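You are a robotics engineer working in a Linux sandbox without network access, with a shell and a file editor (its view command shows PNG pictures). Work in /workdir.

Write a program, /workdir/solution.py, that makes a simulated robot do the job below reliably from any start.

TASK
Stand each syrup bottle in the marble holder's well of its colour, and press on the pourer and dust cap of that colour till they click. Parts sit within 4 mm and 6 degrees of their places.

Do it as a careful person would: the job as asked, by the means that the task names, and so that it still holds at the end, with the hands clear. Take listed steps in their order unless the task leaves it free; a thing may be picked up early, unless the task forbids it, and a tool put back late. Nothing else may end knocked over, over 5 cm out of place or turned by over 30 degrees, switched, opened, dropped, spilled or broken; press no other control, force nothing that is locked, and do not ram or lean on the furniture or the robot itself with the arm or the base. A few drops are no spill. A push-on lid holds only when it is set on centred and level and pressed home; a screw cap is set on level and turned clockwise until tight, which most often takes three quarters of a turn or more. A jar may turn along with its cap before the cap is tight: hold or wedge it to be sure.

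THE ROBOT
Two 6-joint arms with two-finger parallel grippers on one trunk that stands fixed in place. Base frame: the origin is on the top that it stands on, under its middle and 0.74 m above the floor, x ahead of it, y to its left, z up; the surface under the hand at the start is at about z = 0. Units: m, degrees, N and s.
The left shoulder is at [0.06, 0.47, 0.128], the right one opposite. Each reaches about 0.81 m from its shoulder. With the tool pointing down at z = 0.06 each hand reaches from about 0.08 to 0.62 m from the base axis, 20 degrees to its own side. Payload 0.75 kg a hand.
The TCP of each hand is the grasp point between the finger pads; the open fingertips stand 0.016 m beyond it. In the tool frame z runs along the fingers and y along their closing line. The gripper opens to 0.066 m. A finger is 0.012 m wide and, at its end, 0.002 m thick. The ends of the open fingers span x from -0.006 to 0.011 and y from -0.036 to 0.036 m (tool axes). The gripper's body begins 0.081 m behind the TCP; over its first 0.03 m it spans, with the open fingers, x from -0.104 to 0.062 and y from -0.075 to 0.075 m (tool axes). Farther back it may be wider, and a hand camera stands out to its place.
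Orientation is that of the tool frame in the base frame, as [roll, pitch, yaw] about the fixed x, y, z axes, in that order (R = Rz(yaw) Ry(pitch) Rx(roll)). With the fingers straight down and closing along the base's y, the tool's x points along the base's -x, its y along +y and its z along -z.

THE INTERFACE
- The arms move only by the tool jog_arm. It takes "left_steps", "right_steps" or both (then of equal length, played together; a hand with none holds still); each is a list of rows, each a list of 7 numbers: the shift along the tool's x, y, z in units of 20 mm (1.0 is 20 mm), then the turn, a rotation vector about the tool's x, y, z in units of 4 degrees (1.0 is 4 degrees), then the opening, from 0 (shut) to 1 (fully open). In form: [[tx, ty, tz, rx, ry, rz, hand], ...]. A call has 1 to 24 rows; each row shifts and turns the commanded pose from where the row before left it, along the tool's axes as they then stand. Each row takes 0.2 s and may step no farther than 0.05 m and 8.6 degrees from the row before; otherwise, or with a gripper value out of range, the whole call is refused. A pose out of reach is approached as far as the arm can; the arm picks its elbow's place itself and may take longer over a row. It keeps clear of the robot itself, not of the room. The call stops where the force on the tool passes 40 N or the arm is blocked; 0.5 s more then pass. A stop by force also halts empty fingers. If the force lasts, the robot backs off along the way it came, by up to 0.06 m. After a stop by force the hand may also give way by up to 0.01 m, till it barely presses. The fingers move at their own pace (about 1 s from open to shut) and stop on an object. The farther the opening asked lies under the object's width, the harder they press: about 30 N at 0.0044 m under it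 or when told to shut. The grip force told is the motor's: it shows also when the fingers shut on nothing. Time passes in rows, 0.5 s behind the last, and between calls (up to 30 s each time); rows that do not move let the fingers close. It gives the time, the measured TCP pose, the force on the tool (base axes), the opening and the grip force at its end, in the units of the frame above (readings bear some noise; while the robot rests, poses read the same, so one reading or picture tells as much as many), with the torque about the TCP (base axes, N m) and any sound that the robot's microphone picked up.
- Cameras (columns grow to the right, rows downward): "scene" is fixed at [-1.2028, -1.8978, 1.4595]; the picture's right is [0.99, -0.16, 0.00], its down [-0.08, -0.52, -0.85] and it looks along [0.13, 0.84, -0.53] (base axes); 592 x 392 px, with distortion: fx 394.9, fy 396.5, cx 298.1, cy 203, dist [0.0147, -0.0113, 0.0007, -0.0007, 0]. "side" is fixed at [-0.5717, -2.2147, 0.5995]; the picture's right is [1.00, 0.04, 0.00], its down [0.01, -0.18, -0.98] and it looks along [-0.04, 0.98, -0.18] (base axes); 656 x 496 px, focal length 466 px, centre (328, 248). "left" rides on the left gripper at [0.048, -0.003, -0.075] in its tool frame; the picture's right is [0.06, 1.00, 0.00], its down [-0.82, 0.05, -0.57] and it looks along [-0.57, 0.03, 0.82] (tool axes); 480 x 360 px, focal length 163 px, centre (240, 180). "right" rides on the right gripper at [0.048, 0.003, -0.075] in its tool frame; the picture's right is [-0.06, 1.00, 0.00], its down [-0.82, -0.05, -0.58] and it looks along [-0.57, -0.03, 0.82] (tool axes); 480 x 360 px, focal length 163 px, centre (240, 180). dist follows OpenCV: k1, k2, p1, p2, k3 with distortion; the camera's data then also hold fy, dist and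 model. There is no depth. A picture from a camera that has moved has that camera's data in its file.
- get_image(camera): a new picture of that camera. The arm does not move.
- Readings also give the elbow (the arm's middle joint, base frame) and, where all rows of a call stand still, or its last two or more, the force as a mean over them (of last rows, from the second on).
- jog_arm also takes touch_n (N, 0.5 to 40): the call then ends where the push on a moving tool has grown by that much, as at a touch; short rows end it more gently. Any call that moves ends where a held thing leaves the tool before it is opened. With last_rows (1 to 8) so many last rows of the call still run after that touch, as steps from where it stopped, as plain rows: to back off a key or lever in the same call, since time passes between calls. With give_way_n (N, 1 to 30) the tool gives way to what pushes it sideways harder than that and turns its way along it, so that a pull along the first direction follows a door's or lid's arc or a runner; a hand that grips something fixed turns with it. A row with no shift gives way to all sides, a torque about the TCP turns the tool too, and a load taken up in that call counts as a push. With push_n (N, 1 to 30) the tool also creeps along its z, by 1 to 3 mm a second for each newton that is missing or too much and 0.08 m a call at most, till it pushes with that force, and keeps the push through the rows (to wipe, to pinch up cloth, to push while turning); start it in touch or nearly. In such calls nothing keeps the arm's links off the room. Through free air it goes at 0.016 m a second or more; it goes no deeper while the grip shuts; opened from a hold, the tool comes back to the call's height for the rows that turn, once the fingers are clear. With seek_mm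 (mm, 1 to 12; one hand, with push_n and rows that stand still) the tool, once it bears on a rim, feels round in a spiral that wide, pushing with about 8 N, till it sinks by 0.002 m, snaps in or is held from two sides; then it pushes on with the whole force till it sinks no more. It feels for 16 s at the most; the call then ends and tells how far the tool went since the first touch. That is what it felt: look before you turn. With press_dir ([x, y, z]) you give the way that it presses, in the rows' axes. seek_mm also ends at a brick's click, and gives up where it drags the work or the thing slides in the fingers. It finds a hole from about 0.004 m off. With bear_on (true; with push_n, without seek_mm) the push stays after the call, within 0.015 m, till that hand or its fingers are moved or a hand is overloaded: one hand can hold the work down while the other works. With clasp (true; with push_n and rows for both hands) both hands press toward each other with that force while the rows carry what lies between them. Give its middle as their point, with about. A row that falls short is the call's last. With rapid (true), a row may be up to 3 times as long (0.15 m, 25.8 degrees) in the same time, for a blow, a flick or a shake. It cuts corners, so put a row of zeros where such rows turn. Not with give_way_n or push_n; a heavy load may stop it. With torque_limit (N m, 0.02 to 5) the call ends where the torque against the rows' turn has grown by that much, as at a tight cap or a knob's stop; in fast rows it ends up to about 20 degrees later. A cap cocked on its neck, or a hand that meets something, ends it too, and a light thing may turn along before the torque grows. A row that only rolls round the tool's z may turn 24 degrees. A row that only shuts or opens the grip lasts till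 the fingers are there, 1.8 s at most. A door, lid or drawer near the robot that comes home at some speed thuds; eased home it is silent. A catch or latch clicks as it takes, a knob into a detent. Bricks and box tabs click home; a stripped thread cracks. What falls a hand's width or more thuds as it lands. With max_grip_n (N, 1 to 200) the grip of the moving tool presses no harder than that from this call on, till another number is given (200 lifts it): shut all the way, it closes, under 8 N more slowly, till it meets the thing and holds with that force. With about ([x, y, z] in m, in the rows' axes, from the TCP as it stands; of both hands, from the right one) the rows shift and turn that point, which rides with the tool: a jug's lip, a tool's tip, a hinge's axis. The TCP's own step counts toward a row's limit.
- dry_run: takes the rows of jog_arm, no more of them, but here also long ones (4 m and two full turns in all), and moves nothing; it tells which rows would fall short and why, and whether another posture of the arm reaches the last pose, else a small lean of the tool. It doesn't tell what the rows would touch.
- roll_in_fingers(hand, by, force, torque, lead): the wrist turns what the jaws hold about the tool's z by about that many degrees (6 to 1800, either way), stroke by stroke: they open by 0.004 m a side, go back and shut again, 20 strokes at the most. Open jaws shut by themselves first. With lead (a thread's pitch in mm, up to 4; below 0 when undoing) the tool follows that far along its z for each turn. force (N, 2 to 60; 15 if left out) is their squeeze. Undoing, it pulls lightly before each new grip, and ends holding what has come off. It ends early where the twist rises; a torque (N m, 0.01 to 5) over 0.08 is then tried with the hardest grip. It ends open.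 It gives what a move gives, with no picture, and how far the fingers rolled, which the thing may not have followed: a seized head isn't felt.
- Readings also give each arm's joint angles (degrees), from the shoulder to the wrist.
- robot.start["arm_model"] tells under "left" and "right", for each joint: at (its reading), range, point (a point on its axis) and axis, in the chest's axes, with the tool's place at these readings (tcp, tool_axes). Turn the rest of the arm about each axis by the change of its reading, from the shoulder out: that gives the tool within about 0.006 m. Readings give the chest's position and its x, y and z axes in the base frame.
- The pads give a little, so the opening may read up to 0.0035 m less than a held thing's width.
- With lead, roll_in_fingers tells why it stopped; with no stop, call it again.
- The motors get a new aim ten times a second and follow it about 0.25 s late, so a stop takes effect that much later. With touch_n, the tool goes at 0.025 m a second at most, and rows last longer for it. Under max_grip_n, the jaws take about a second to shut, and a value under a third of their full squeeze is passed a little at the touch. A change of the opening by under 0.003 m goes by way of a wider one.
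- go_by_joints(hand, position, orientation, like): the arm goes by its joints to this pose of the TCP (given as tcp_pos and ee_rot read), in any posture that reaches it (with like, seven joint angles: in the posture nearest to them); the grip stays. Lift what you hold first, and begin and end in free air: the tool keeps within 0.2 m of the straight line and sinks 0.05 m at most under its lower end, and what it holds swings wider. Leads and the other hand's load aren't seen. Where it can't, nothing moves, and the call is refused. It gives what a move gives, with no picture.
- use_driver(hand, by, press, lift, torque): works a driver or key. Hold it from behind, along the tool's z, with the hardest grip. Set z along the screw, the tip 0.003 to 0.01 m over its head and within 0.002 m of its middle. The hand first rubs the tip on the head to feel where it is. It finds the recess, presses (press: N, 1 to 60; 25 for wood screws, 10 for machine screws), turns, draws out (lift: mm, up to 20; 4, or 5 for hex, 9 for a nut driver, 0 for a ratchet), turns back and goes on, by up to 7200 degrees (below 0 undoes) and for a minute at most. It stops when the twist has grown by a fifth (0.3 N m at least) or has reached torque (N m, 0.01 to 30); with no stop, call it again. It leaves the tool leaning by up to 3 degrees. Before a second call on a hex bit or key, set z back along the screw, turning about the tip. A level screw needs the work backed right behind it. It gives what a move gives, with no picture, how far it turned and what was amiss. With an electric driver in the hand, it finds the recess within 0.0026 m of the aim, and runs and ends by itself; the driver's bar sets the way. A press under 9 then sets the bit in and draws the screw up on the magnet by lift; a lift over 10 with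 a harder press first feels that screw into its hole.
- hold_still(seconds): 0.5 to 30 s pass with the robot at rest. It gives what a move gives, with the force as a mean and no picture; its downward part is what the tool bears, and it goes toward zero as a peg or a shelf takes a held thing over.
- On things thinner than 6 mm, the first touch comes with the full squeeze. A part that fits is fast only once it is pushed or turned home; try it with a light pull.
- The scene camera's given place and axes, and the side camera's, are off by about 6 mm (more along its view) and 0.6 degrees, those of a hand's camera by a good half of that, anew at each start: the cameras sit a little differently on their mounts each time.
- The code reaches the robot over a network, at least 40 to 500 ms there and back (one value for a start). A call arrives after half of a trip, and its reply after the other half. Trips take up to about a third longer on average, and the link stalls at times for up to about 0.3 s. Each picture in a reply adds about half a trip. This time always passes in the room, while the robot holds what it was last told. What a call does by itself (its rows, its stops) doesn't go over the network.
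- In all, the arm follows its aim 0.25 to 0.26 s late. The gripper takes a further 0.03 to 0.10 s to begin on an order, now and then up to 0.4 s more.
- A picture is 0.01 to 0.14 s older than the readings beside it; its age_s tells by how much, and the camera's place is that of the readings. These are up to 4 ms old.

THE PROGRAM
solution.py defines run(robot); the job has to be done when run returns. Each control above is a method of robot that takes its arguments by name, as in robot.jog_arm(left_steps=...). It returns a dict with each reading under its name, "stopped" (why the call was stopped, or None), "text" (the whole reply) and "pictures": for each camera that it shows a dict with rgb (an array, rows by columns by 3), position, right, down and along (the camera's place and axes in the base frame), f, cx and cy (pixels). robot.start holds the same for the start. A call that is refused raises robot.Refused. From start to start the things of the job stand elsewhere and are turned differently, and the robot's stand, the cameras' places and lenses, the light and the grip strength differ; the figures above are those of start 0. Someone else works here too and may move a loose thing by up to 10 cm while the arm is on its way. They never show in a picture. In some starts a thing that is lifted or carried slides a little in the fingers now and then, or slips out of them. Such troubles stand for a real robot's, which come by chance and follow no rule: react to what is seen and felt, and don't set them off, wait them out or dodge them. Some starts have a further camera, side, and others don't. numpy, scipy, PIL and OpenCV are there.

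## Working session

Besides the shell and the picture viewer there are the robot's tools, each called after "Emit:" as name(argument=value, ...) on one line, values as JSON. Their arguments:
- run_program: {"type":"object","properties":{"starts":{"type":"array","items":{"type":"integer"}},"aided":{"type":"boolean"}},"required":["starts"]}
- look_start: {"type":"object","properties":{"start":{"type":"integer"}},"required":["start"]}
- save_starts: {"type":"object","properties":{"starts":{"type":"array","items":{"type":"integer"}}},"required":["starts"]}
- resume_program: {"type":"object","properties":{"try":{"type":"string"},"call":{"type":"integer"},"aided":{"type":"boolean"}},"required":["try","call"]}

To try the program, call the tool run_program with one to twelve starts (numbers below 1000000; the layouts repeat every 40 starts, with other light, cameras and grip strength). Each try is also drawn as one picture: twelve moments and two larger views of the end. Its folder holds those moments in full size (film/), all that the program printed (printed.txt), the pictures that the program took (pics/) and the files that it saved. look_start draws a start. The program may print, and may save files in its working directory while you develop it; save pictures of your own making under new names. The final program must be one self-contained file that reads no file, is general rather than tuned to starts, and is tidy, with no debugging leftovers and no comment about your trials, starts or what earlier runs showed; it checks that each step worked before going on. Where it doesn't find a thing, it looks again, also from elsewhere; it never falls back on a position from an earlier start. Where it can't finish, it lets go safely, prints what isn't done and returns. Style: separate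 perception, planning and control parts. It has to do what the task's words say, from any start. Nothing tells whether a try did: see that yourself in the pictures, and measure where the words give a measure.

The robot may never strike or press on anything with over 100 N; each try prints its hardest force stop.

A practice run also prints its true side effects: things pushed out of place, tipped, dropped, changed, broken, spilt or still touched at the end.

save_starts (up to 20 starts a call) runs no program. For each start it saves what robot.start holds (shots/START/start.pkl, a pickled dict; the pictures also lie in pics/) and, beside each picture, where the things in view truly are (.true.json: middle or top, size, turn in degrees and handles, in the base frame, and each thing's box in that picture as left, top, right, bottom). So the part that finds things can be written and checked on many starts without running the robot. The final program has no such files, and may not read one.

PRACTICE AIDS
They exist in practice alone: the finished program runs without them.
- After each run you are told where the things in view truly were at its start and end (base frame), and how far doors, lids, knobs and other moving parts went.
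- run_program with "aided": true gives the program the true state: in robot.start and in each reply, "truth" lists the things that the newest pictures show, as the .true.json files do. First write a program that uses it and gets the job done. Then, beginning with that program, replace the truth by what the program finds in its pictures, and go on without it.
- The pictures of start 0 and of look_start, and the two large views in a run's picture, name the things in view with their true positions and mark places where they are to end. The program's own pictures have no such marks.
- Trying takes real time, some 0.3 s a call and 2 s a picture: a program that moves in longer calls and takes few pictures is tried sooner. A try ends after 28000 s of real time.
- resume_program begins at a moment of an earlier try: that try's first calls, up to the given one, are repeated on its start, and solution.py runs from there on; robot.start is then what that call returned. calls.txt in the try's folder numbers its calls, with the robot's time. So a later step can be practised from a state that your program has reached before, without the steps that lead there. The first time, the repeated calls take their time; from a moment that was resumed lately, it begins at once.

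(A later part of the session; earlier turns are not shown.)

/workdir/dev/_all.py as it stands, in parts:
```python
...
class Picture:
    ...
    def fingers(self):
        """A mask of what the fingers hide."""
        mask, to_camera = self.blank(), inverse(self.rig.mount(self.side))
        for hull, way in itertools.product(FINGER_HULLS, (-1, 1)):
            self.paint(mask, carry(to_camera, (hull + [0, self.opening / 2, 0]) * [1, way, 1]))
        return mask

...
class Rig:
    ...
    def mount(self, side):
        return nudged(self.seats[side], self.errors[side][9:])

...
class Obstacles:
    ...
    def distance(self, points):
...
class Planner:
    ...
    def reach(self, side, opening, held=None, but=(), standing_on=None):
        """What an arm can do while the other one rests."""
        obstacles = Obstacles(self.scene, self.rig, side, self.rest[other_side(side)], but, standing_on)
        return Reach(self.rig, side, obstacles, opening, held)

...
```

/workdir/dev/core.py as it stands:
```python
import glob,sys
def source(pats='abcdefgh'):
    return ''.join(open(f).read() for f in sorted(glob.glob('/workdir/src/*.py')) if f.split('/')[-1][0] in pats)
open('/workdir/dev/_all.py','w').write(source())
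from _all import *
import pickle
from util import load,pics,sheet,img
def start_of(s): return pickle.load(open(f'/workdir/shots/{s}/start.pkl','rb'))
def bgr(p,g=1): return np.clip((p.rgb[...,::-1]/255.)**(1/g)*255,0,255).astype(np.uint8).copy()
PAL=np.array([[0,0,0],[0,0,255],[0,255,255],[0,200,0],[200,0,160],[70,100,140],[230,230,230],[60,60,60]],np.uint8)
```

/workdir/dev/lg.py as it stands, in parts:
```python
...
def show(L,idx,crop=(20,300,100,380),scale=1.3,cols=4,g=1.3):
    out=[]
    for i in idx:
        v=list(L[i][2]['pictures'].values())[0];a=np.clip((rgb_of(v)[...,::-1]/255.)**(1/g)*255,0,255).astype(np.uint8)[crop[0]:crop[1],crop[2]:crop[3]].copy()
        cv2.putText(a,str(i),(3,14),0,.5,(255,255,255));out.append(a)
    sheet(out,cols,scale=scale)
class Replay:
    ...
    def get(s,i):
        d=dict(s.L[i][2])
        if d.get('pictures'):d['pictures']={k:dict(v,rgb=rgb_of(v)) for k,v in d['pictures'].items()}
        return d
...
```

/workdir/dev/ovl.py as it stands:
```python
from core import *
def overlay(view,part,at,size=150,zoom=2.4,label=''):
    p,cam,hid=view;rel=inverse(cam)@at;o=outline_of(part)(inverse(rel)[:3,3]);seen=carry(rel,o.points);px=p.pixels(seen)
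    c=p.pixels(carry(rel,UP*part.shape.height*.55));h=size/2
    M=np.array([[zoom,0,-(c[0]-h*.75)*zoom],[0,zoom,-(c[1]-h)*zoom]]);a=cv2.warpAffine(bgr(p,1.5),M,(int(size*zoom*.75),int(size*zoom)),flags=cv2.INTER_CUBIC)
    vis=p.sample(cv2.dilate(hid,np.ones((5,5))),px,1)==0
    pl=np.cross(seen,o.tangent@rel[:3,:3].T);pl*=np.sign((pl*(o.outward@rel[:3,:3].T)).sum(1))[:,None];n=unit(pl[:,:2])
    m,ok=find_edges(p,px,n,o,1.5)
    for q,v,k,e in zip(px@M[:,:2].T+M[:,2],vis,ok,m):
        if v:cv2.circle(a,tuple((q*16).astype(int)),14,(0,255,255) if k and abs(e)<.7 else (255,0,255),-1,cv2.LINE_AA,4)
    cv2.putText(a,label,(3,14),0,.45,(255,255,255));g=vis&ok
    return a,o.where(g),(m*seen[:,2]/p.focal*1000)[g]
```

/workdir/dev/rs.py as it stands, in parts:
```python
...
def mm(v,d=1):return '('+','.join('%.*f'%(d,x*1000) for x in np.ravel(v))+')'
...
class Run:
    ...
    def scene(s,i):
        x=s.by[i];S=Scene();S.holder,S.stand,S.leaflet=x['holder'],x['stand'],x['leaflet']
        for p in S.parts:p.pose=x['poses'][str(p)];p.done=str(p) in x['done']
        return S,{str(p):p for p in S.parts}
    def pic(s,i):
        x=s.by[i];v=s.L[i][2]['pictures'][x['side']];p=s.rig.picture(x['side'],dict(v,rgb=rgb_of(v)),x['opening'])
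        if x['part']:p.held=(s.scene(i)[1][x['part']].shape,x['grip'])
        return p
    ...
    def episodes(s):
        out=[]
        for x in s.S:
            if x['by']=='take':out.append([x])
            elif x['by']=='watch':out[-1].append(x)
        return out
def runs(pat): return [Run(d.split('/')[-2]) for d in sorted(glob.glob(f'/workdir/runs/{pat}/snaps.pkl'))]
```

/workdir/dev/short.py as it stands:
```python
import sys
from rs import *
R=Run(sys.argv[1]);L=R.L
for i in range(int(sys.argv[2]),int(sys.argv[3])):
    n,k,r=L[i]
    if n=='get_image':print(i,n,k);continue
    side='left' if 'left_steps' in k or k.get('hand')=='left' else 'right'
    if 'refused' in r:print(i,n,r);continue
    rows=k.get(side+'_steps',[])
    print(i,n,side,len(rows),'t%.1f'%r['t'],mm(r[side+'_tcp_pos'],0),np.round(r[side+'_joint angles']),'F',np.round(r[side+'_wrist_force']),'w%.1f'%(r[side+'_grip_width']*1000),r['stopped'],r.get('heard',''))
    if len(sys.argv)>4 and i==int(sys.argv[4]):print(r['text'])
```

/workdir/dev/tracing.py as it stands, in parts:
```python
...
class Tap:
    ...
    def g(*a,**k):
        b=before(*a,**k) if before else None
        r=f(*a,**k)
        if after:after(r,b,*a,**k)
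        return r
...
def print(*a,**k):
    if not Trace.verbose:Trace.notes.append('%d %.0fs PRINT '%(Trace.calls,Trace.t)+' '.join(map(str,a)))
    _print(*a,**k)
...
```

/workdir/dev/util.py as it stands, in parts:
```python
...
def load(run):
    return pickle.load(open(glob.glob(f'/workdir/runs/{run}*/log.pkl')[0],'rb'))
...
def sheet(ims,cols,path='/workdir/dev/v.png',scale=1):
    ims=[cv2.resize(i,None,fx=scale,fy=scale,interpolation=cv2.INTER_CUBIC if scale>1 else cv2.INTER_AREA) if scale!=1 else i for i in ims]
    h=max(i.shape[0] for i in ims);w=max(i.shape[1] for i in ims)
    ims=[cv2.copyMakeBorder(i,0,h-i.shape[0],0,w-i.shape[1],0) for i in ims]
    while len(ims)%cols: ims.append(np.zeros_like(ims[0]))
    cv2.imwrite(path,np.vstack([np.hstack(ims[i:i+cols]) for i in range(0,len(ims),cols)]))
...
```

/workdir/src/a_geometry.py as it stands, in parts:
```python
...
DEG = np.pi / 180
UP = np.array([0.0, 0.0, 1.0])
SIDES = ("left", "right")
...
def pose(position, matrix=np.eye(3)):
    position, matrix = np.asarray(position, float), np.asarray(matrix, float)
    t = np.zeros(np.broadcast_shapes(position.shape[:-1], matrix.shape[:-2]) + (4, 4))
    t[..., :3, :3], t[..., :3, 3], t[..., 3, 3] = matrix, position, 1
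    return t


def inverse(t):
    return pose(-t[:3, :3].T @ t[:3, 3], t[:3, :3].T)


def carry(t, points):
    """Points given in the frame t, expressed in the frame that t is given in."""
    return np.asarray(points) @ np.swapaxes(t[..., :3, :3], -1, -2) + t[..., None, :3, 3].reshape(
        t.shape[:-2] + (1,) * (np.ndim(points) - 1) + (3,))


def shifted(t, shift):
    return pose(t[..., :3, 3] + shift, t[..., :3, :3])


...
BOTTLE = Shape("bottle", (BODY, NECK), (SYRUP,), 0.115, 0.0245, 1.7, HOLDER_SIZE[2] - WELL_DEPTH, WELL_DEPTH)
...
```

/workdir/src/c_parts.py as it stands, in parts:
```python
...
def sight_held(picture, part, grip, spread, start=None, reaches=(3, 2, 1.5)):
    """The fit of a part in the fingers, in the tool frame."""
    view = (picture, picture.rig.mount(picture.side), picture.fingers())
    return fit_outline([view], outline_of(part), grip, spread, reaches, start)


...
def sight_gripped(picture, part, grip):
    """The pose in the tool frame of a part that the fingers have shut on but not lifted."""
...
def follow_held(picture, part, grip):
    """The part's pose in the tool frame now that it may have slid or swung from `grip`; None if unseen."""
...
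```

```bash
cd /workdir/dev && cat > t1.py <<'E'
from rs import *
from ovl import overlay
out=[];Q=[]
for R in runs('015*'):
  for ep in R.episodes():
    part=R.scene(ep[0]['i'])[1][ep[0]['about']];at=ep[0]['poses'][str(part)];sh=part.shape
    if sh is not BOTTLE or len(ep)<3 or ep[1]['opening']<.005:continue
    p0=R.pic(ep[0]['i']);g=inverse(p0.tool)@at;g=shifted(g,-carry(g,UP*sh.hold)*[0,1,0]);g=sight_gripped(p0,part,g)
    for k,x in enumerate(ep[1:4]):
        p=R.pic(x['i']);r=follow_held(p,part,g);g=g if r is None else r
        q=sight_held(p,part,g,[1e-5]*6,reaches=(1.5,))
        if k==1:
            Q.append((q.quality,np.arctan2(g[0,2],-g[2,2])/DEG,r is None))
            out.append((q.quality,overlay((p,p.rig.mount(p.side),p.fingers()),part,g,size=170,zoom=2,label='%s %d q%.2f t%.0f'%(R.name[9:],x['i'],q.quality,Q[-1][1]))[0]))
print(np.array(sorted(Q)).T)
out.sort(key=lambda o:o[0]);sheet([o[1] for o in out[:6]+out[6::7][:6]],6)
E
OMP_NUM_THREADS=1 python t1.py
```

```text
[[  0.61   0.62   0.66   0.66   0.67   0.68   0.68   0.7    0.7    0.7    0.7    0.71   0.71   0.71   0.71   0.72   0.73   0.74   0.75   0.75   0.76   0.76
    0.78   0.78   0.79   0.79   0.8    0.8    0.81   0.81   0.81   0.83   0.84   0.84   0.87   0.89   0.92]
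 [-10.43 -10.88 -10.13  -9.28 -18.33 -25.16  -9.26 -10.09 -25.55 -33.69  -9.22  -0.09 -10.04  -9.49  -9.81  -8.87  -8.96  -0.75  -9.64 -17.49 -10.25 -17.18
   11.67  -9.4   -0.53 -25.75  -9.4   -8.95  -9.    -8.37   1.45 -17.78  -9.8   -9.4    9.57  -9.97 -10.41]
 [  0.     0.     0.     0.     0.     0.     0.     0.     0.     0.     0.     0.     0.     0.     0.     0.     0.     0.     0.     0.     0.     0.
    0.     0.     0.     0.     0.     0.     0.     0.     0.     0.     0.     0.     0.     0.     0.  ]]
```

View /workdir/dev/v.png

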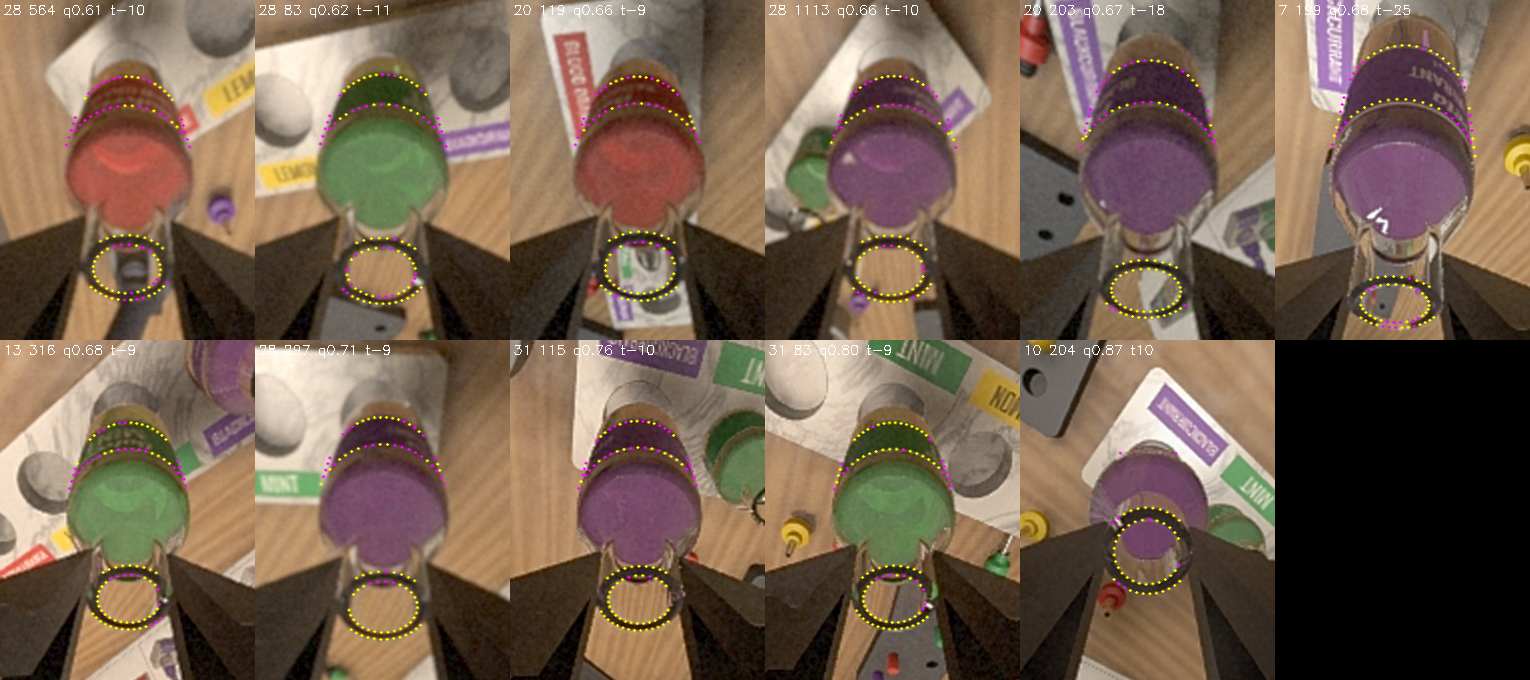

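```bash
cd /workdir && grep -n "PRINT" runs/015_start13/notes.txt | grep -v "did not go in" | cut -c1-150 | head -40; echo; grep -n "PRINT" runs/015_start28/notes.txt | grep -v "bottle did not go in" | cut -c1-150 | head -60; echo; grep -n "PRINT\|TRUTH" runs/015_start{10,7,20,29,31,3}/notes.txt | cut -c10-170
```

```text
107:195 388s PRINT Trying another way: the green bottle does not go in.
163:248 477s PRINT Trying another way: the green bottle does not go in.
281:498 934s PRINT Trying another way: the right arm does not come to its place.
283:502 950s PRINT Trying another way: the right arm fell short.
286:513 977s PRINT Trying another way: the right arm does not come to its place.
288:517 992s PRINT Trying another way: the right arm fell short.
291:528 1018s PRINT Trying another way: the right arm does not come to its place.
293:531 1035s PRINT Trying another way: the right arm fell short.
296:544 1070s PRINT Trying another way: the right arm does not come to its place.
298:548 1088s PRINT Trying another way: the right arm fell short.
448:854 1650s PRINT All parts are in their places.

80:155 330s PRINT Trying another way: the green bottle does not go in.
154:229 464s PRINT Trying another way: the green bottle does not go in.
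255:389 778s PRINT Trying another way: the purple bottle does not go in.
337:491 982s PRINT Trying another way: the purple bottle does not go in.
442:682 1343s PRINT Trying another way: the purple bottle does not go in.
513:768 1510s PRINT Trying another way: the purple bottle does not go in.
609:930 1830s PRINT Trying another way: the green bottle does not go in.
671:1001 1962s PRINT Trying another way: the green bottle does not go in.
862:1401 2798s PRINT Trying another way: the fingers do not get down to the green dust cap.
889:1449 2902s PRINT Trying another way: the fingers do not get down to the purple dust cap.
896:1461 2929s PRINT Trying another way: the fingers do not get down to the purple dust cap.
925:1505 3024s PRINT Trying another way: the fingers do not get down to the red dust cap.
943:1533 3090s PRINT The red dust cap did not go in; lining it up again.
952:1540 3105s PRINT The red dust cap did not go in; lining it up again.
964:1571 3190s PRINT All parts are in their places.

start10/notes.txt:238:484 965s TRUTH moved red dust cap [0.146, -0.005, 0.014] [0.132, -0.091, 0.014] 0
start10/notes.txt:240:490 975s PRINT Trying another way: the fingers did not shut on the red dust cap as they should.
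start10/notes.txt:243:494 981s PRINT Trying another way: the red dust cap is not as it was last seen.
start10/notes.txt:265:553 1112s PRINT All parts are in their places.
start7/notes.txt:248:478 812s PRINT All parts are in their places.
start20/notes.txt:160:330 617s PRINT Trying another way: the red pourer is not as it was last seen.
start20/notes.txt:275:535 1007s PRINT All parts are in their places.
start29/notes.txt:101:229 482s PRINT Trying another way: the yellow pourer is not as it was last seen.
start29/notes.txt:244:470 969s PRINT All parts are in their places.
start31/notes.txt:150:320 595s TRUTH moved green pourer [0.451, -0.539, 0.013] [0.439, -0.538, 0.013] 90
start31/notes.txt:254:497 899s PRINT All parts are in their places.
start3/notes.txt:290:551 1061s PRINT All parts are in their places.
```

```bash
cd /workdir && sed -n 272,305p runs/015_start13/notes.txt | cut -c1-170; cd dev; python short.py 015_start13 486 504
```

```text
477 892s  held hold(3.3,-0.7,7.1) ax(-10.5,1.0) q0.77/90 w 25.3 e(-1,0,-1) lean 0 T1
477 892s  measure green bottle 2 q0.82/130 d(-0.3,1.2,-0.6) e(-2,-0,-1)
477 892s  over TRUE(-1,-1,30) tilt 1
481 899s  lowered in 4 (0.1,0.9,0.9) TRUE(0,-1,2) tilt 1
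482 900s heard snap
482 900s  bear 6 (0.8,0.5,-0.5) TRUE(0,-1,-1) tilt 0
486 906s  released TRUE(0,0,-1) tilt 0
486 906s == take purple pourer right at (202,-491,34) slope 26 cost 4 
492 920s  recognise purple pourer e(5,0,-2) lean 0
498 934s PRINT Trying another way: the right arm does not come to its place.
499 937s == take purple pourer right at (202,-490,31) slope 26 cost 4 
502 950s PRINT Trying another way: the right arm fell short.
502 950s == take purple pourer right at (202,-492,31) slope 26 cost 6 
507 963s  recognise purple pourer e(5,0,-2) lean 0
513 977s PRINT Trying another way: the right arm does not come to its place.
514 980s == take purple pourer right at (202,-490,31) slope 26 cost 6 
517 992s PRINT Trying another way: the right arm fell short.
517 992s == take purple pourer right at (201,-492,31) slope 26 cost 7 
522 1004s  recognise purple pourer e(5,1,-1) lean 0
528 1018s PRINT Trying another way: the right arm does not come to its place.
529 1021s == take purple pourer right at (202,-489,31) slope 26 cost 7 
531 1035s PRINT Trying another way: the right arm fell short.
533 1038s == take purple pourer right at (203,-491,31) slope 26 cost 8 
538 1056s  recognise purple pourer e(5,1,-2) lean 0
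544 1070s PRINT Trying another way: the right arm does not come to its place.
545 1073s == take purple pourer right at (202,-490,30) slope 26 cost 8 
548 1088s PRINT Trying another way: the right arm fell short.
548 1088s == take purple pourer right at (205,-492,29) slope 10 cost 9 
552 1096s  recognise purple pourer e(6,-0,-2) lean 0
554 1103s  settled in 2 (0.1,-0.6,0.9)
555 1103s  recognise purple pourer e(7,0,-3) lean 0
555 1103s  measure purple pourer 2 q0.88/191 d(-1.1,0.1,4.0) e(6,0,1)
575 1131s  lowered in 20 (-0.3,-0.0,1.5) 
577 1132s  gripped hold(2.8,0.0,9.4) ax(10.0,0.0) -> hold(3.3,-0.9,9.5) ax(9.8,-0.5) w 25.4 e(5,-0,1)
486 get_image {'camera': 'right'}
487 jog_arm right 4 t909.6 (201,46,250) [75. 33.  0. 37. -2. 99.  4.] F [ -3. -10.  -4.] w51.4 None 
488 jog_arm right 24 t915.2 (264,-488,246) [ -12.  -17.    0.  107.    7.  110. -134.] F [4. 0. 2.] w51.4 None 
489 jog_arm right 4 t916.7 (205,-508,246) [ -25.  -24.    0.  114.    9.  114. -155.] F [ 4. -1.  2.] w51.4 None 
490 jog_arm right 6 t918.7 (203,-509,126) [ -25.  -20.    0.  134.    8.   90. -159.] F [ 1. -1.  2.] w51.4 None 
491 jog_arm right 1 t919.6 (203,-509,126) [ -25.  -20.    0.  134.    8.   90. -159.] F [ 0. -0.  2.] w51.4 None 
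492 get_image {'camera': 'right'}
493 jog_arm right 12 t921.5 (194,-505,100) [ -25.  -19.    0.  139.    8.   84. -160.] F [ 0. -1.  2.] w51.4 None 
494 jog_arm right 10 t923.2 (186,-499,104) [ -25.  -20.    0.  140.    8.   87. -160.] F [-0. -1.  2.] w51.4 None 
495 jog_arm right 10 t926.0 (182,-494,105) [ -24.  -20.    0.  140.    8.   88. -160.] F [0. 0. 2.] w51.4 None 
496 jog_arm right 10 t928.8 (177,-494,105) [ -25.  -20.    0.  140.    8.   88. -160.] F [-0. -1.  2.] w51.4 None 
497 jog_arm right 10 t931.5 (174,-492,105) [ -25.  -20.    0.  141.    8.   89. -160.] F [ 1. -0.  2.] w51.4 None 
498 jog_arm right 10 t934.3 (171,-489,105) [ -24.  -20.    0.  141.    8.   89. -160.] F [-0. -1.  2.] w51.4 None 
499 jog_arm right 11 t937.3 (175,-485,202) [ -24.  -24.    0.  126.   10.  113. -157.] F [-2. -0. -2.] w51.4 None 
500 jog_arm right 24 t941.6 (183,-493,266) [ -24.  -23.    0.  113.   10.  125. -143.] F [-2.  1. -2.] w51.4 None 
501 jog_arm right 24 t947.1 (174,-458,269) [-29. -33.   0. 119.  23. 121.  -8.] F [ 2. -2.  3.] w51.4 None 
502 jog_arm right 8 t949.5 (170,-447,271) [-32. -36.   0. 121.  27. 121.  33.] F [ 2. -1.  2.] w51.4 None 
503 go_by_joints right 0 t953.2 (170,-447,271) [-32. -36.   0. 121.  27. 121.  33.] F [-0.  1. -0.] w51.4 None 
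```

```bash
cd /workdir && sed -n '853,870p;881,897p;917,960p' runs/015_start28/notes.txt | cut -c1-150
```

```text
1385 2762s heard snap
1385 2762s  bear 6 (0.4,0.7,-0.0) TRUE(0,0,0) tilt 1
1389 2767s  released TRUE(0,0,0) tilt 0
1389 2767s == take green dust cap left at (157,-130,52) slope 18 cost 1 
1392 2774s  recognise green dust cap e(-6,-1,0) lean 0
1397 2791s  settled in 5 (-0.5,-0.4,2.1)
1398 2791s  recognise green dust cap e(-6,-1,-0) lean 0
1398 2791s  measure green dust cap 2 q0.78/138 d(0.0,-0.3,-0.2) e(-6,-1,-1)
1401 2798s  lowered in 3 (1.7,0.0,5.4) 
1401 2798s PRINT Trying another way: the fingers do not get down to the green dust cap.
1402 2801s == take green dust cap left at (157,-130,51) slope 18 cost 2 
1405 2806s  recognise green dust cap e(-5,-2,-2) lean 0
1410 2823s  settled in 5 (-0.1,-0.3,1.5)
1411 2823s  recognise green dust cap e(-6,-2,-1) lean 0
1411 2823s  measure green dust cap 2 q0.64/136 d(0.4,-0.0,-0.3) e(-6,-2,-2)
1414 2830s  lowered in 3 (0.7,0.5,1.2) 
1416 2832s  gripped hold(4.1,-0.0,9.8) ax(-18.2,-0.1) -> hold(3.3,-1.1,9.9) ax(-18.2,1.2) w 14.6 e(-4,-2,-2)
1418 2835s  held hold(3.3,-1.1,9.9) ax(-18.2,1.2) q0.61/41 w 14.6 e(-4,-2,-1) lean 2 T0
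1435 2870s  bear 10 (-0.5,0.4,-0.2) TRUE(0,0,0) tilt 1
1439 2876s  released TRUE(0,0,0) tilt 0
1439 2876s == take purple dust cap left at (150,-177,51) slope 26 cost 4 
1442 2883s  recognise purple dust cap e(-5,-1,-1) lean 0
1446 2896s  settled in 4 (-0.4,0.2,-2.8)
1447 2896s  recognise purple dust cap e(-6,0,1) lean 0
1447 2896s  measure purple dust cap 2 q0.83/145 d(0.2,-0.4,-0.4) e(-6,-0,1)
1449 2902s  lowered in 2 (0.7,-0.6,4.6) 
1449 2902s PRINT Trying another way: the fingers do not get down to the purple dust cap.
1450 2905s == take purple dust cap left at (150,-176,53) slope 26 cost 6 
1453 2908s  recognise purple dust cap e(-6,0,2) lean 0
1457 2922s  settled in 4 (0.4,-0.7,1.1)
1458 2922s  recognise purple dust cap e(-6,0,1) lean 0
1458 2922s  measure purple dust cap 2 q0.79/145 d(0.2,-1.1,-1.2) e(-6,-1,0)
1461 2929s  lowered in 3 (1.1,-0.4,6.7) 
1461 2929s PRINT Trying another way: the fingers do not get down to the purple dust cap.
1462 2932s == take purple dust cap left at (149,-176,52) slope 34 cost 6 
1492 2995s  bear 6 (0.8,1.8,3.2) TRUE(0,0,0) tilt 1
1496 3001s  released TRUE(0,0,0) tilt 0
1496 3001s == take red dust cap left at (158,-214,52) slope 42 cost 6 
1499 3008s  recognise red dust cap e(-6,-0,-0) lean 0
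1502 3019s  settled in 3 (0.2,-0.4,-0.6)
1503 3019s  recognise red dust cap e(-7,-0,-1) lean 0
1503 3019s  measure red dust cap 2 q0.93/159 d(0.3,-0.8,-0.6) e(-6,-1,-1)
1505 3024s  lowered in 2 (1.5,-1.0,4.9) 
1505 3024s PRINT Trying another way: the fingers do not get down to the red dust cap.
1506 3027s == take red dust cap right at (155,-218,50) slope 42 cost 7 
1511 3041s  recognise red dust cap e(-8,-1,1) lean 0
1513 3049s  settled in 2 (-0.4,-0.0,-0.7)
1514 3049s  recognise red dust cap e(-6,-2,-1) lean 0
1514 3049s  measure red dust cap 2 q0.95/160 d(-0.7,0.2,0.6) e(-7,-1,-0)
1519 3058s  lowered in 5 (-1.3,-0.6,-1.7) 
1521 3060s  gripped hold(1.1,-0.0,8.3) ax(-42.3,-0.3) -> hold(2.5,-0.2,7.9) ax(-42.7,-0.0) w 15.0 e(-9,-1,-1)
1523 3062s  held hold(2.5,-0.2,7.9) ax(-42.7,-0.0) q0.96/50 w 15.0 e(-9,-2,-0) lean 1 T1
1526 3075s carried final (-2,162,187) slope 43 q (88,33,60,32,52,-43)
1527 3075s  held hold(2.5,-0.2,7.9) ax(-42.7,-0.0) q1.00/50 w 15.0 e(1,-2,1) lean 1 T1
1527 3075s  measure red pourer 1 q0.86/126 d(0.9,-1.2,-1.9) e(-0,2,-2)
1529 3082s  settled in 2 (0.3,0.3,-0.5)
1530 3082s  held hold(2.5,-0.2,7.9) ax(-42.7,-0.0) q0.86/50 w 15.0 e(1,-2,1) lean 0 T0
1530 3082s  measure red pourer 2 q0.88/266 d(1.0,-1.5,-1.3) e(-0,2,-1)
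1530 3082s  over TRUE(-2,4,31) tilt 0
1532 3088s  lowered in 2 (-2.1,2.5,23.8) TRUE(-3,4,21) tilt 2
1533 3090s  bear 6.0 (-1.0,-1.5,23.4) TRUE(-4,3,21) tilt 2
1533 3090s PRINT The red dust cap did not go in; lining it up again.
1535 3093s  held hold(2.5,-0.2,7.9) ax(-42.7,-0.0) q0.92/50 w 15.0 e(1,-2,0) lean 2 T2
1535 3093s  measure red pourer 1 q0.91/67 d(0.9,-1.9,-1.4) e(-0,1,-1)
1536 3097s  settled in 1 (0.2,-0.0,0.3)
1537 3097s  held hold(2.5,-0.2,7.9) ax(-42.7,-0.0) q0.82/50 w 15.0 e(1,-2,1) lean 0 T0
1537 3097s  measure red pourer 2 q0.82/207 d(1.0,-1.8,-0.6) e(-0,2,-1)
1537 3097s  over TRUE(-1,3,32) tilt 0
1539 3103s  lowered in 2 (-2.1,3.1,23.0) TRUE(-3,4,22) tilt 2
1540 3105s  bear 6.0 (-0.3,-1.2,22.7) TRUE(-3,4,21) tilt 1
1540 3105s PRINT The red dust cap did not go in; lining it up again.
1542 3108s  held hold(2.5,-0.2,7.9) ax(-42.7,-0.0) q0.94/50 w 15.0 e(1,-2,1) lean 1 T1
1542 3108s  measure red pourer 1 q0.88/69 d(0.6,-1.6,-1.2) e(-1,1,-1)
1544 3115s  settled in 2 (0.2,-0.1,0.9)
1545 3115s  held hold(2.5,-0.2,7.9) ax(-42.7,-0.0) q0.86/50 w 15.0 e(1,-1,0) lean 0 T0
1545 3115s  measure red pourer 2 q0.88/209 d(0.7,-1.4,-1.1) e(-1,1,-1)
1545 3115s  over TRUE(-1,0,33) tilt 0
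1548 3122s  lowered in 3 (-0.8,1.3,3.3) TRUE(0,1,0) tilt 1
1549 3124s heard snap
```

```bash
cd /workdir/dev && cat > t1.py <<'E'
from rs import *
R=Run('015_start13');L=R.L
print(L[0][2]['arm_model']['right']['range'])
for i in (490,493,494,495,500,502):print(i,L[i][2]['text'][:330],'\n')
E
python t1.py
```

```text
[[-175.0, 175.0], [-104.0, 70.0], [0.0, 0.0], [2.0, 178.0], [-175.0, 175.0], [-105.0, 126.0], [-175.0, 175.0]]
490 t: 918.7
left_tcp_pos: [0.307, 0.472, 0.3043]
left_ee_rot: [179.8, -0.1, 179.7]
left_wrist_force: [0.2, 0.1, -0.9]
left_moment: [-0.03, -0.01, 0.01]
left_grip_width: 0.0506
left_finger_force: 0.0
left_joint angles: [-0.3, -19.4, 0.0, 95.3, -0.2, 104.3, -0.7]
left_elbow: [0.0159, 0.4699, 0.4309]
right_tcp_pos: [0.2027, -0.5086, 0 

493 t: 921.5
left_tcp_pos: [0.307, 0.472, 0.3043]
left_ee_rot: [179.8, -0.1, 179.7]
left_wrist_force: [1.1, 0.0, 0.0]
left_moment: [0.06, -0.04, 0.02]
left_grip_width: 0.0506
left_finger_force: 0.1
left_joint angles: [-0.3, -19.4, 0.0, 95.3, -0.2, 104.3, -0.7]
left_elbow: [0.0159, 0.4699, 0.4309]
right_tcp_pos: [0.1944, -0.5048, 0.1 

494 t: 923.2
left_tcp_pos: [0.307, 0.472, 0.3043]
left_ee_rot: [179.8, -0.1, 179.7]
left_wrist_force: [0.3, 0.0, 0.7]
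left_moment: [0.03, 0.04, 0.01]
left_grip_width: 0.0506
left_finger_force: 0.1
left_joint angles: [-0.3, -19.4, 0.0, 95.3, -0.2, 104.3, -0.7]
left_elbow: [0.0159, 0.4699, 0.4309]
right_tcp_pos: [0.1861, -0.4989, 0.10 

495 t: 926.0
left_tcp_pos: [0.307, 0.472, 0.3043]
left_ee_rot: [179.8, -0.1, 179.7]
left_wrist_force: [0.7, 0.4, 1.0]
left_moment: [0.01, -0.03, 0.04]
left_grip_width: 0.0506
left_finger_force: 0.1
left_joint angles: [-0.3, -19.4, 0.0, 95.3, -0.2, 104.3, -0.7]
left_elbow: [0.0159, 0.4699, 0.4309]
right_tcp_pos: [0.1821, -0.4945, 0.1 

500 t: 941.6
left_tcp_pos: [0.307, 0.472, 0.3044]
left_ee_rot: [179.8, -0.1, 179.7]
left_wrist_force: [-0.4, -0.2, 0.4]
left_moment: [0.02, 0.0, 0.04]
left_grip_width: 0.0506
left_finger_force: 0.1
left_joint angles: [-0.3, -19.4, 0.0, 95.3, -0.2, 104.3, -0.7]
left_elbow: [0.0159, 0.4699, 0.4309]
right_tcp_pos: [0.1832, -0.4927, 0.2 

502 t: 949.5
left_tcp_pos: [0.307, 0.472, 0.3044]
left_ee_rot: [179.8, -0.1, 179.7]
left_wrist_force: [-0.4, -0.1, -0.4]
left_moment: [-0.03, -0.02, 0.02]
left_grip_width: 0.0506
left_finger_force: 0.1
left_joint angles: [-0.3, -19.4, 0.0, 95.3, -0.2, 104.3, -0.7]
left_elbow: [0.0159, 0.4699, 0.4309]
right_tcp_pos: [0.1697, -0.4472, 
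```

```bash
cd /workdir/dev && cat > t1.py <<'E'
from rs import *
R=Run('015_start13');L=R.L
for i in (490,493,495,499,500,501,502):print(i,[l for l in L[i][2]['text'].split('\n') if not l.startswith(('left_','t:','chest'))][-3:],[k for k in L[i][2] if not k.startswith(('left','right'))])
# ranges of joints reached over all runs
Q=[]
for R in runs('01[45]*'):
    for n,k,r in R.L:
        if 'refused' in r:continue
        for s in SIDES:Q.append(r[s+'_joint angles'])
Q=np.array(Q);print(Q.min(0),Q.max(0))
for j in (4,6):
  for sg in(1,-1):print(j,np.unique(Q[sg*Q[:,j]>150].round(),axis=0)[:14])
E
python t1.py
```

```text
490 ['right_joint angles: [-25.3, -19.6, 0.0, 134.1, 7.5, 90.3, -158.7]', 'right_elbow: [0.0199, -0.4509, 0.431]', "right joints allow a turn about the tool's z of: [330.0, -10.0]"] ['stopped', 'text', 't', 'chest position', 'chest axes', 'truth', 'pictures']
493 ['right_elbow: [0.0252, -0.453, 0.4311]', "right hand out of reach, approached as far as the arm can: row 3 (row 3: the arm would meet the robot's body; short by 0.012 m and 0.0 degrees)", "right joints allow a turn about the tool's z of: [330.0, -10.0]"] ['stopped', 'text', 't', 'chest position', 'chest axes', 'truth', 'pictures']
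495 ['right_joint angles: [-24.3, -19.7, 0.0, 139.8, 8.0, 87.9, -159.5]', 'right_elbow: [0.0191, -0.451, 0.4312]', "right joints allow a turn about the tool's z of: [120.0, 0.0]"] ['stopped', 'text', 't', 'chest position', 'chest axes', 'truth', 'pictures']
499 ['right_joint angles: [-23.6, -23.6, 0.0, 126.2, 10.2, 113.0, -156.6]', 'right_elbow: [-0.0001, -0.444, 0.427]', "right joints allow a turn about the tool's z of: [330.0, -10.0]"] ['stopped', 'text', 't', 'chest position', 'chest axes', 'truth', 'pictures']
500 ['right_elbow: [0.0041, -0.446, 0.4282]', 'right hand out of reach, approached as far as the arm can: row 4 (row 4: joint 5 at its end (1 is at the shoulder); short by 0.005 m and 6.0 degrees)', "right joints allow a turn about the tool's z of: [310.0, -30.0]"] ['stopped', 'text', 't', 'chest position', 'chest axes', 'truth', 'pictures']
501 ['right_joint angles: [-29.0, -33.0, 0.0, 118.9, 22.7, 121.2, -8.0]', 'right_elbow: [-0.0389, -0.415, 0.4119]', "right joints allow a turn about the tool's z of: [180.0, -160.0]"] ['stopped', 'text', 't', 'chest position', 'chest axes', 'truth', 'pictures']
502 ['right_joint angles: [-32.1, -36.2, 0.0, 121.0, 27.1, 121.1, 32.6]', 'right_elbow: [-0.049, -0.401, 0.405]', "right joints allow a turn about the tool's z of: [140.0, -200.0]"] ['stopped', 'text', 't', 'chest position', 'chest axes', 'truth', 'pictures']Traceback (most recent call last):
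  File "/workdir/dev/t1.py", line 9, in <module>
    for s in SIDES:Q.append(r[s+'_joint angles'])
                            ~^^^^^^^^^^^^^^^^^^^
KeyError: 'left_joint angles'
```

```bash
cd /workdir/dev && cat > t1.py <<'E'
from rs import *
import re
for d in sorted(glob.glob('/workdir/runs/01[2-5]*/log.pkl')):
    L=pickle.load(open(d,'rb'))
    for i,(n,k,r) in enumerate(L):
        if 'refused' in r:print(d[14:25],i,'REFUSED',r['refused'][:100]);continue
        for l in r.get('text','').split('\n'):
            if not re.match(r'(left|right)_|t:|chest|(left|right) joints allow|heard|stopped',l) and n!='get_image' and n!='start':
                s='left' if 'left_steps' in k or k.get('hand')=='left' else 'right'
                print(d[14:25],i,re.sub('hand out of reach, approached as far as the arm can:|\(1 is at the shoulder\)','',l)[:130],mm(r[s+'_tcp_pos'],0),np.round(r[s+'_joint angles'])[[0,1,3,4,5,6]])
E
python t1.py 2>&1 | head -60
```

```text
/workdir/dev/t1.py:10: SyntaxWarning: invalid escape sequence '\('
  print(d[14:25],i,re.sub('hand out of reach, approached as far as the arm can:|\(1 is at the shoulder\)','',l)[:130],mm(r[s+'_tcp_pos'],0),np.round(r[s+'_joint angles'])[[0,1,3,4,5,6]])
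Traceback (most recent call last):
  File "/workdir/dev/t1.py", line 5, in <module>
    for i,(n,k,r) in enumerate(L):
          ^^^^^^^
ValueError: too many values to unpack (expected 3)
```

```bash
cd /workdir/dev && sed -i 's/01\[2-5\]/01[3-5]/' t1.py && python t1.py 2>&1 | head -60
```

```text
/workdir/dev/t1.py:10: SyntaxWarning: invalid escape sequence '\('
  print(d[14:25],i,re.sub('hand out of reach, approached as far as the arm can:|\(1 is at the shoulder\)','',l)[:130],mm(r[s+'_tcp_pos'],0),np.round(r[s+'_joint angles'])[[0,1,3,4,5,6]])
014_start10 342 right  row 2 (row 2: joint 5 at its end ; short by 0.008 m and 0.0 degrees) (307,-470,408) [  0. -10.  65.   0. 126.   2.]
014_start11 243 left  row 11 (row 11: joint 5 at its end ; short by 0.005 m and 0.0 degrees) (471,582,250) [-30.  33.  49.  41. 126.  68.]
014_start11 245 left  row 2 (row 2: joint 5 at its end ; short by 0.007 m and 0.0 degrees) (471,580,252) [-30.  33.  49.  42. 126.  69.]
015_start13 493 right  row 3 (row 3: the arm would meet the robot's body; short by 0.012 m and 0.0 degrees) (194,-505,100) [ -25.  -19.  139.    8.   84. -160.]
015_start13 494 right  row 5 (row 5: the arm would meet the robot's body; short by 0.005 m and 0.0 degrees) (186,-499,104) [ -25.  -20.  140.    8.   87. -160.]
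015_start13 500 right  row 4 (row 4: joint 5 at its end ; short by 0.005 m and 6.0 degrees) (183,-493,266) [ -24.  -23.  113.   10.  125. -143.]
015_start13 508 right  row 3 (row 3: the arm would meet the robot's body; short by 0.01 m and 0.0 degrees) (194,-505,98) [ -25.  -18.  139.    7.   84. -159.]
015_start13 509 right  row 5 (row 5: the arm would meet the robot's body; short by 0.006 m and 0.0 degrees) (185,-499,105) [ -25.  -20.  140.    8.   87. -160.]
015_start13 510 right  row 7 (row 7: the arm would meet the robot's body; short by 0.003 m and 0.0 degrees) (180,-496,105) [ -25.  -20.  140.    8.   88. -160.]
015_start13 515 right  row 3 (row 3: joint 5 at its end ; short by 0.007 m and 1.0 degrees) (174,-492,263) [ -24.  -24.  115.    9.  125. -146.]
015_start13 523 right  row 2 (row 2: the arm would meet the robot's body; short by 0.004 m and 0.0 degrees) (189,-508,106) [ -40.  -26.  143.   16.   83. -140.]
015_start13 524 right  row 6 (row 6: the arm would meet the robot's body; short by 0.004 m and 0.0 degrees) (187,-494,106) [ -38.  -27.  144.   17.   84. -140.]
015_start13 526 right  row 7 (row 7: the arm would meet the robot's body; short by 0.003 m and 0.0 degrees) (179,-488,105) [ -38.  -27.  145.   17.   85. -141.]
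015_start13 539 right  row 3 (row 3: the arm would meet the robot's body; short by 0.011 m and 0.0 degrees) (194,-504,99) [ -25.  -18.  139.    8.   84. -159.]
015_start13 540 right  row 5 (row 5: the arm would meet the robot's body; short by 0.006 m and 0.0 degrees) (186,-500,104) [ -25.  -20.  139.    8.   87. -160.]
015_start13 541 right  row 7 (row 7: the arm would meet the robot's body; short by 0.003 m and 0.0 degrees) (181,-496,105) [ -25.  -20.  140.    8.   88. -160.]
015_start13 546 right  row 3 (row 3: joint 5 at its end ; short by 0.006 m and 1.0 degrees) (174,-495,263) [ -25.  -24.  115.    9.  125. -146.]
```

```bash
cd /workdir/dev && python short.py 015_start28 1440 1470 | cut -c1-120 && cat > t1.py <<'E'
from rs import *
R=Run('015_start28');L=R.L
show(L,[1398,1411,1447,1458,1503,1514],crop=(0,360,0,480),scale=1,cols=3)
S,P=R.scene(1447);print(S.stand)
R=Run('015_start13');S,P=R.scene(492);pl=Planner(S,R.rig)
for i in (493,495,498,524,526):
    r=R.L[i][2];att=Rotation.from_euler("xyz", r["right_ee_rot"], degrees=True).as_matrix();t=pose(r['right_tcp_pos'],att)
    rc=pl.reach('right',.051);pts=carry(t,rc.points);d=rc.obstacles.distance(pts);k=d.argmin();print(i,d.min(),rc.points[k],pts[k]-R.rig.arms['right'].shoulder*[1,1,0])
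E
python t1.py
```

```text
1440 jog_arm left 17 t2881.6 (160,-154,155) [81. 45.  0. 38. -1. 74. -3.] F [-1. 12. -4.] w39.4 None 
1441 jog_arm left 1 t2882.7 (160,-154,156) [81. 45.  0. 38. -1. 74. -3.] F [-1. 11. -3.] w39.4 None 
1442 get_image {'camera': 'left'}
1443 jog_arm left 12 t2886.8 (162,-170,87) [81. 50.  0. 41. -1. 65. -4.] F [ 0. -1.  2.] w39.4 None 
1444 jog_arm left 12 t2890.2 (155,-172,92) [82. 48.  0. 44. -0. 63. -4.] F [-0. -2.  3.] w39.4 None 
1445 jog_arm left 11 t2893.3 (154,-170,87) [82. 48.  0. 44.  0. 63. -4.] F [-0. -3.  2.] w39.4 None 
1446 jog_arm left 11 t2896.5 (154,-168,83) [82. 48.  0. 45.  0. 63. -4.] F [ 0. -6.  1.] w39.4 None 
1447 get_image {'camera': 'left'}
1448 jog_arm left 8 t2899.9 (154,-168,67) [82. 48.  0. 48. -0. 59. -4.] F [-0. -3.  1.] w39.4 None 
1449 jog_arm left 5 t2901.9 (154,-168,60) [82. 48.  0. 49. -0. 58. -4.] F [-1. -0.  2.] w39.4 None 
1450 jog_arm left 9 t2904.7 (156,-168,112) [82. 49.  0. 39. -0. 68. -4.] F [ 0.  3. -3.] w39.4 None 
1451 jog_arm left 3 t2906.8 (156,-154,148) [81. 45.  0. 38. -0. 73. -4.] F [  2. -13.   1.] w39.4 None 
1452 jog_arm left 1 t2907.9 (156,-154,148) [81. 45.  0. 38. -0. 74. -4.] F [  2. -12.   1.] w39.4 None 
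1453 get_image {'camera': 'left'}
1454 jog_arm left 12 t2911.9 (162,-169,89) [81. 49.  0. 42. -1. 65. -4.] F [-0. -1.  2.] w39.4 None 
1455 jog_arm left 12 t2915.2 (154,-170,90) [82. 48.  0. 44.  0. 63. -4.] F [-0. -2.  1.] w39.4 None 
1456 jog_arm left 11 t2918.4 (155,-168,89) [82. 48.  0. 44. -0. 63. -4.] F [ 0. -6.  2.] w39.4 None 
1457 jog_arm left 11 t2921.5 (154,-167,90) [82. 48.  0. 45. -0. 63. -4.] F [ 0. -4.  1.] w39.4 None 
1458 get_image {'camera': 'left'}
1459 jog_arm left 7 t2924.8 (154,-168,77) [82. 48.  0. 47. -0. 60. -4.] F [1. 1. 2.] w39.4 None 
1460 jog_arm left 6 t2926.9 (154,-168,65) [82. 48.  0. 49. -0. 58. -4.] F [ 1. -1.  2.] w39.4 None 
1461 jog_arm left 5 t2928.9 (155,-168,62) [82. 48.  0. 49. -0. 58. -4.] F [-0. -1.  2.] w39.4 None 
1462 jog_arm left 9 t2931.7 (156,-169,118) [82. 49.  0. 38. -0. 69. -4.] F [-0. -1. -1.] w39.4 None 
1463 jog_arm left 8 t2934.9 (153,-153,146) [ 87.  39.   0.  52. -20.  61.  32.] F [  1. -12.   0.] w39.4 None 
1464 jog_arm left 1 t2936.1 (153,-153,146) [ 87.  39.   0.  52. -20.  61.  32.] F [ 1. -8.  1.] w39.4 None 
1465 get_image {'camera': 'left'}
1466 jog_arm left 12 t2940.1 (162,-170,88) [ 86.  45.   0.  53. -20.  55.  33.] F [-1. -0.  2.] w39.4 None 
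1467 jog_arm left 11 t2943.2 (155,-169,91) [ 86.  44.   0.  54. -20.  54.  34.] F [-0. -2.  2.] w39.4 None 
1468 jog_arm left 11 t2946.4 (155,-167,88) [ 86.  44.   0.  55. -20.  53.  34.] F [-0. -1.  2.] w39.4 None 
1469 get_image {'camera': 'left'}
[[ 0.07 -1.    0.    0.2 ]
 [ 1.    0.07  0.   -0.11]
 [ 0.    0.    1.    0.  ]
 [ 0.    0.    0.    1.  ]]
493 0.018331276712778916 [ 0.01 -0.03  0.02] [ 0.15 -0.02  0.08]
495 0.023191046064524913 [ 0.01 -0.03  0.02] [ 0.14 -0.01  0.09]
498 0.02028715345106963 [-0.    0.03  0.02] [ 0.08 -0.03  0.09]
524 0.023107290217365933 [ 0.01 -0.03  0.02] [ 0.15 -0.02  0.09]
526 0.021000162220090966 [0.01 0.03 0.02] [ 0.09 -0.02  0.09]
```

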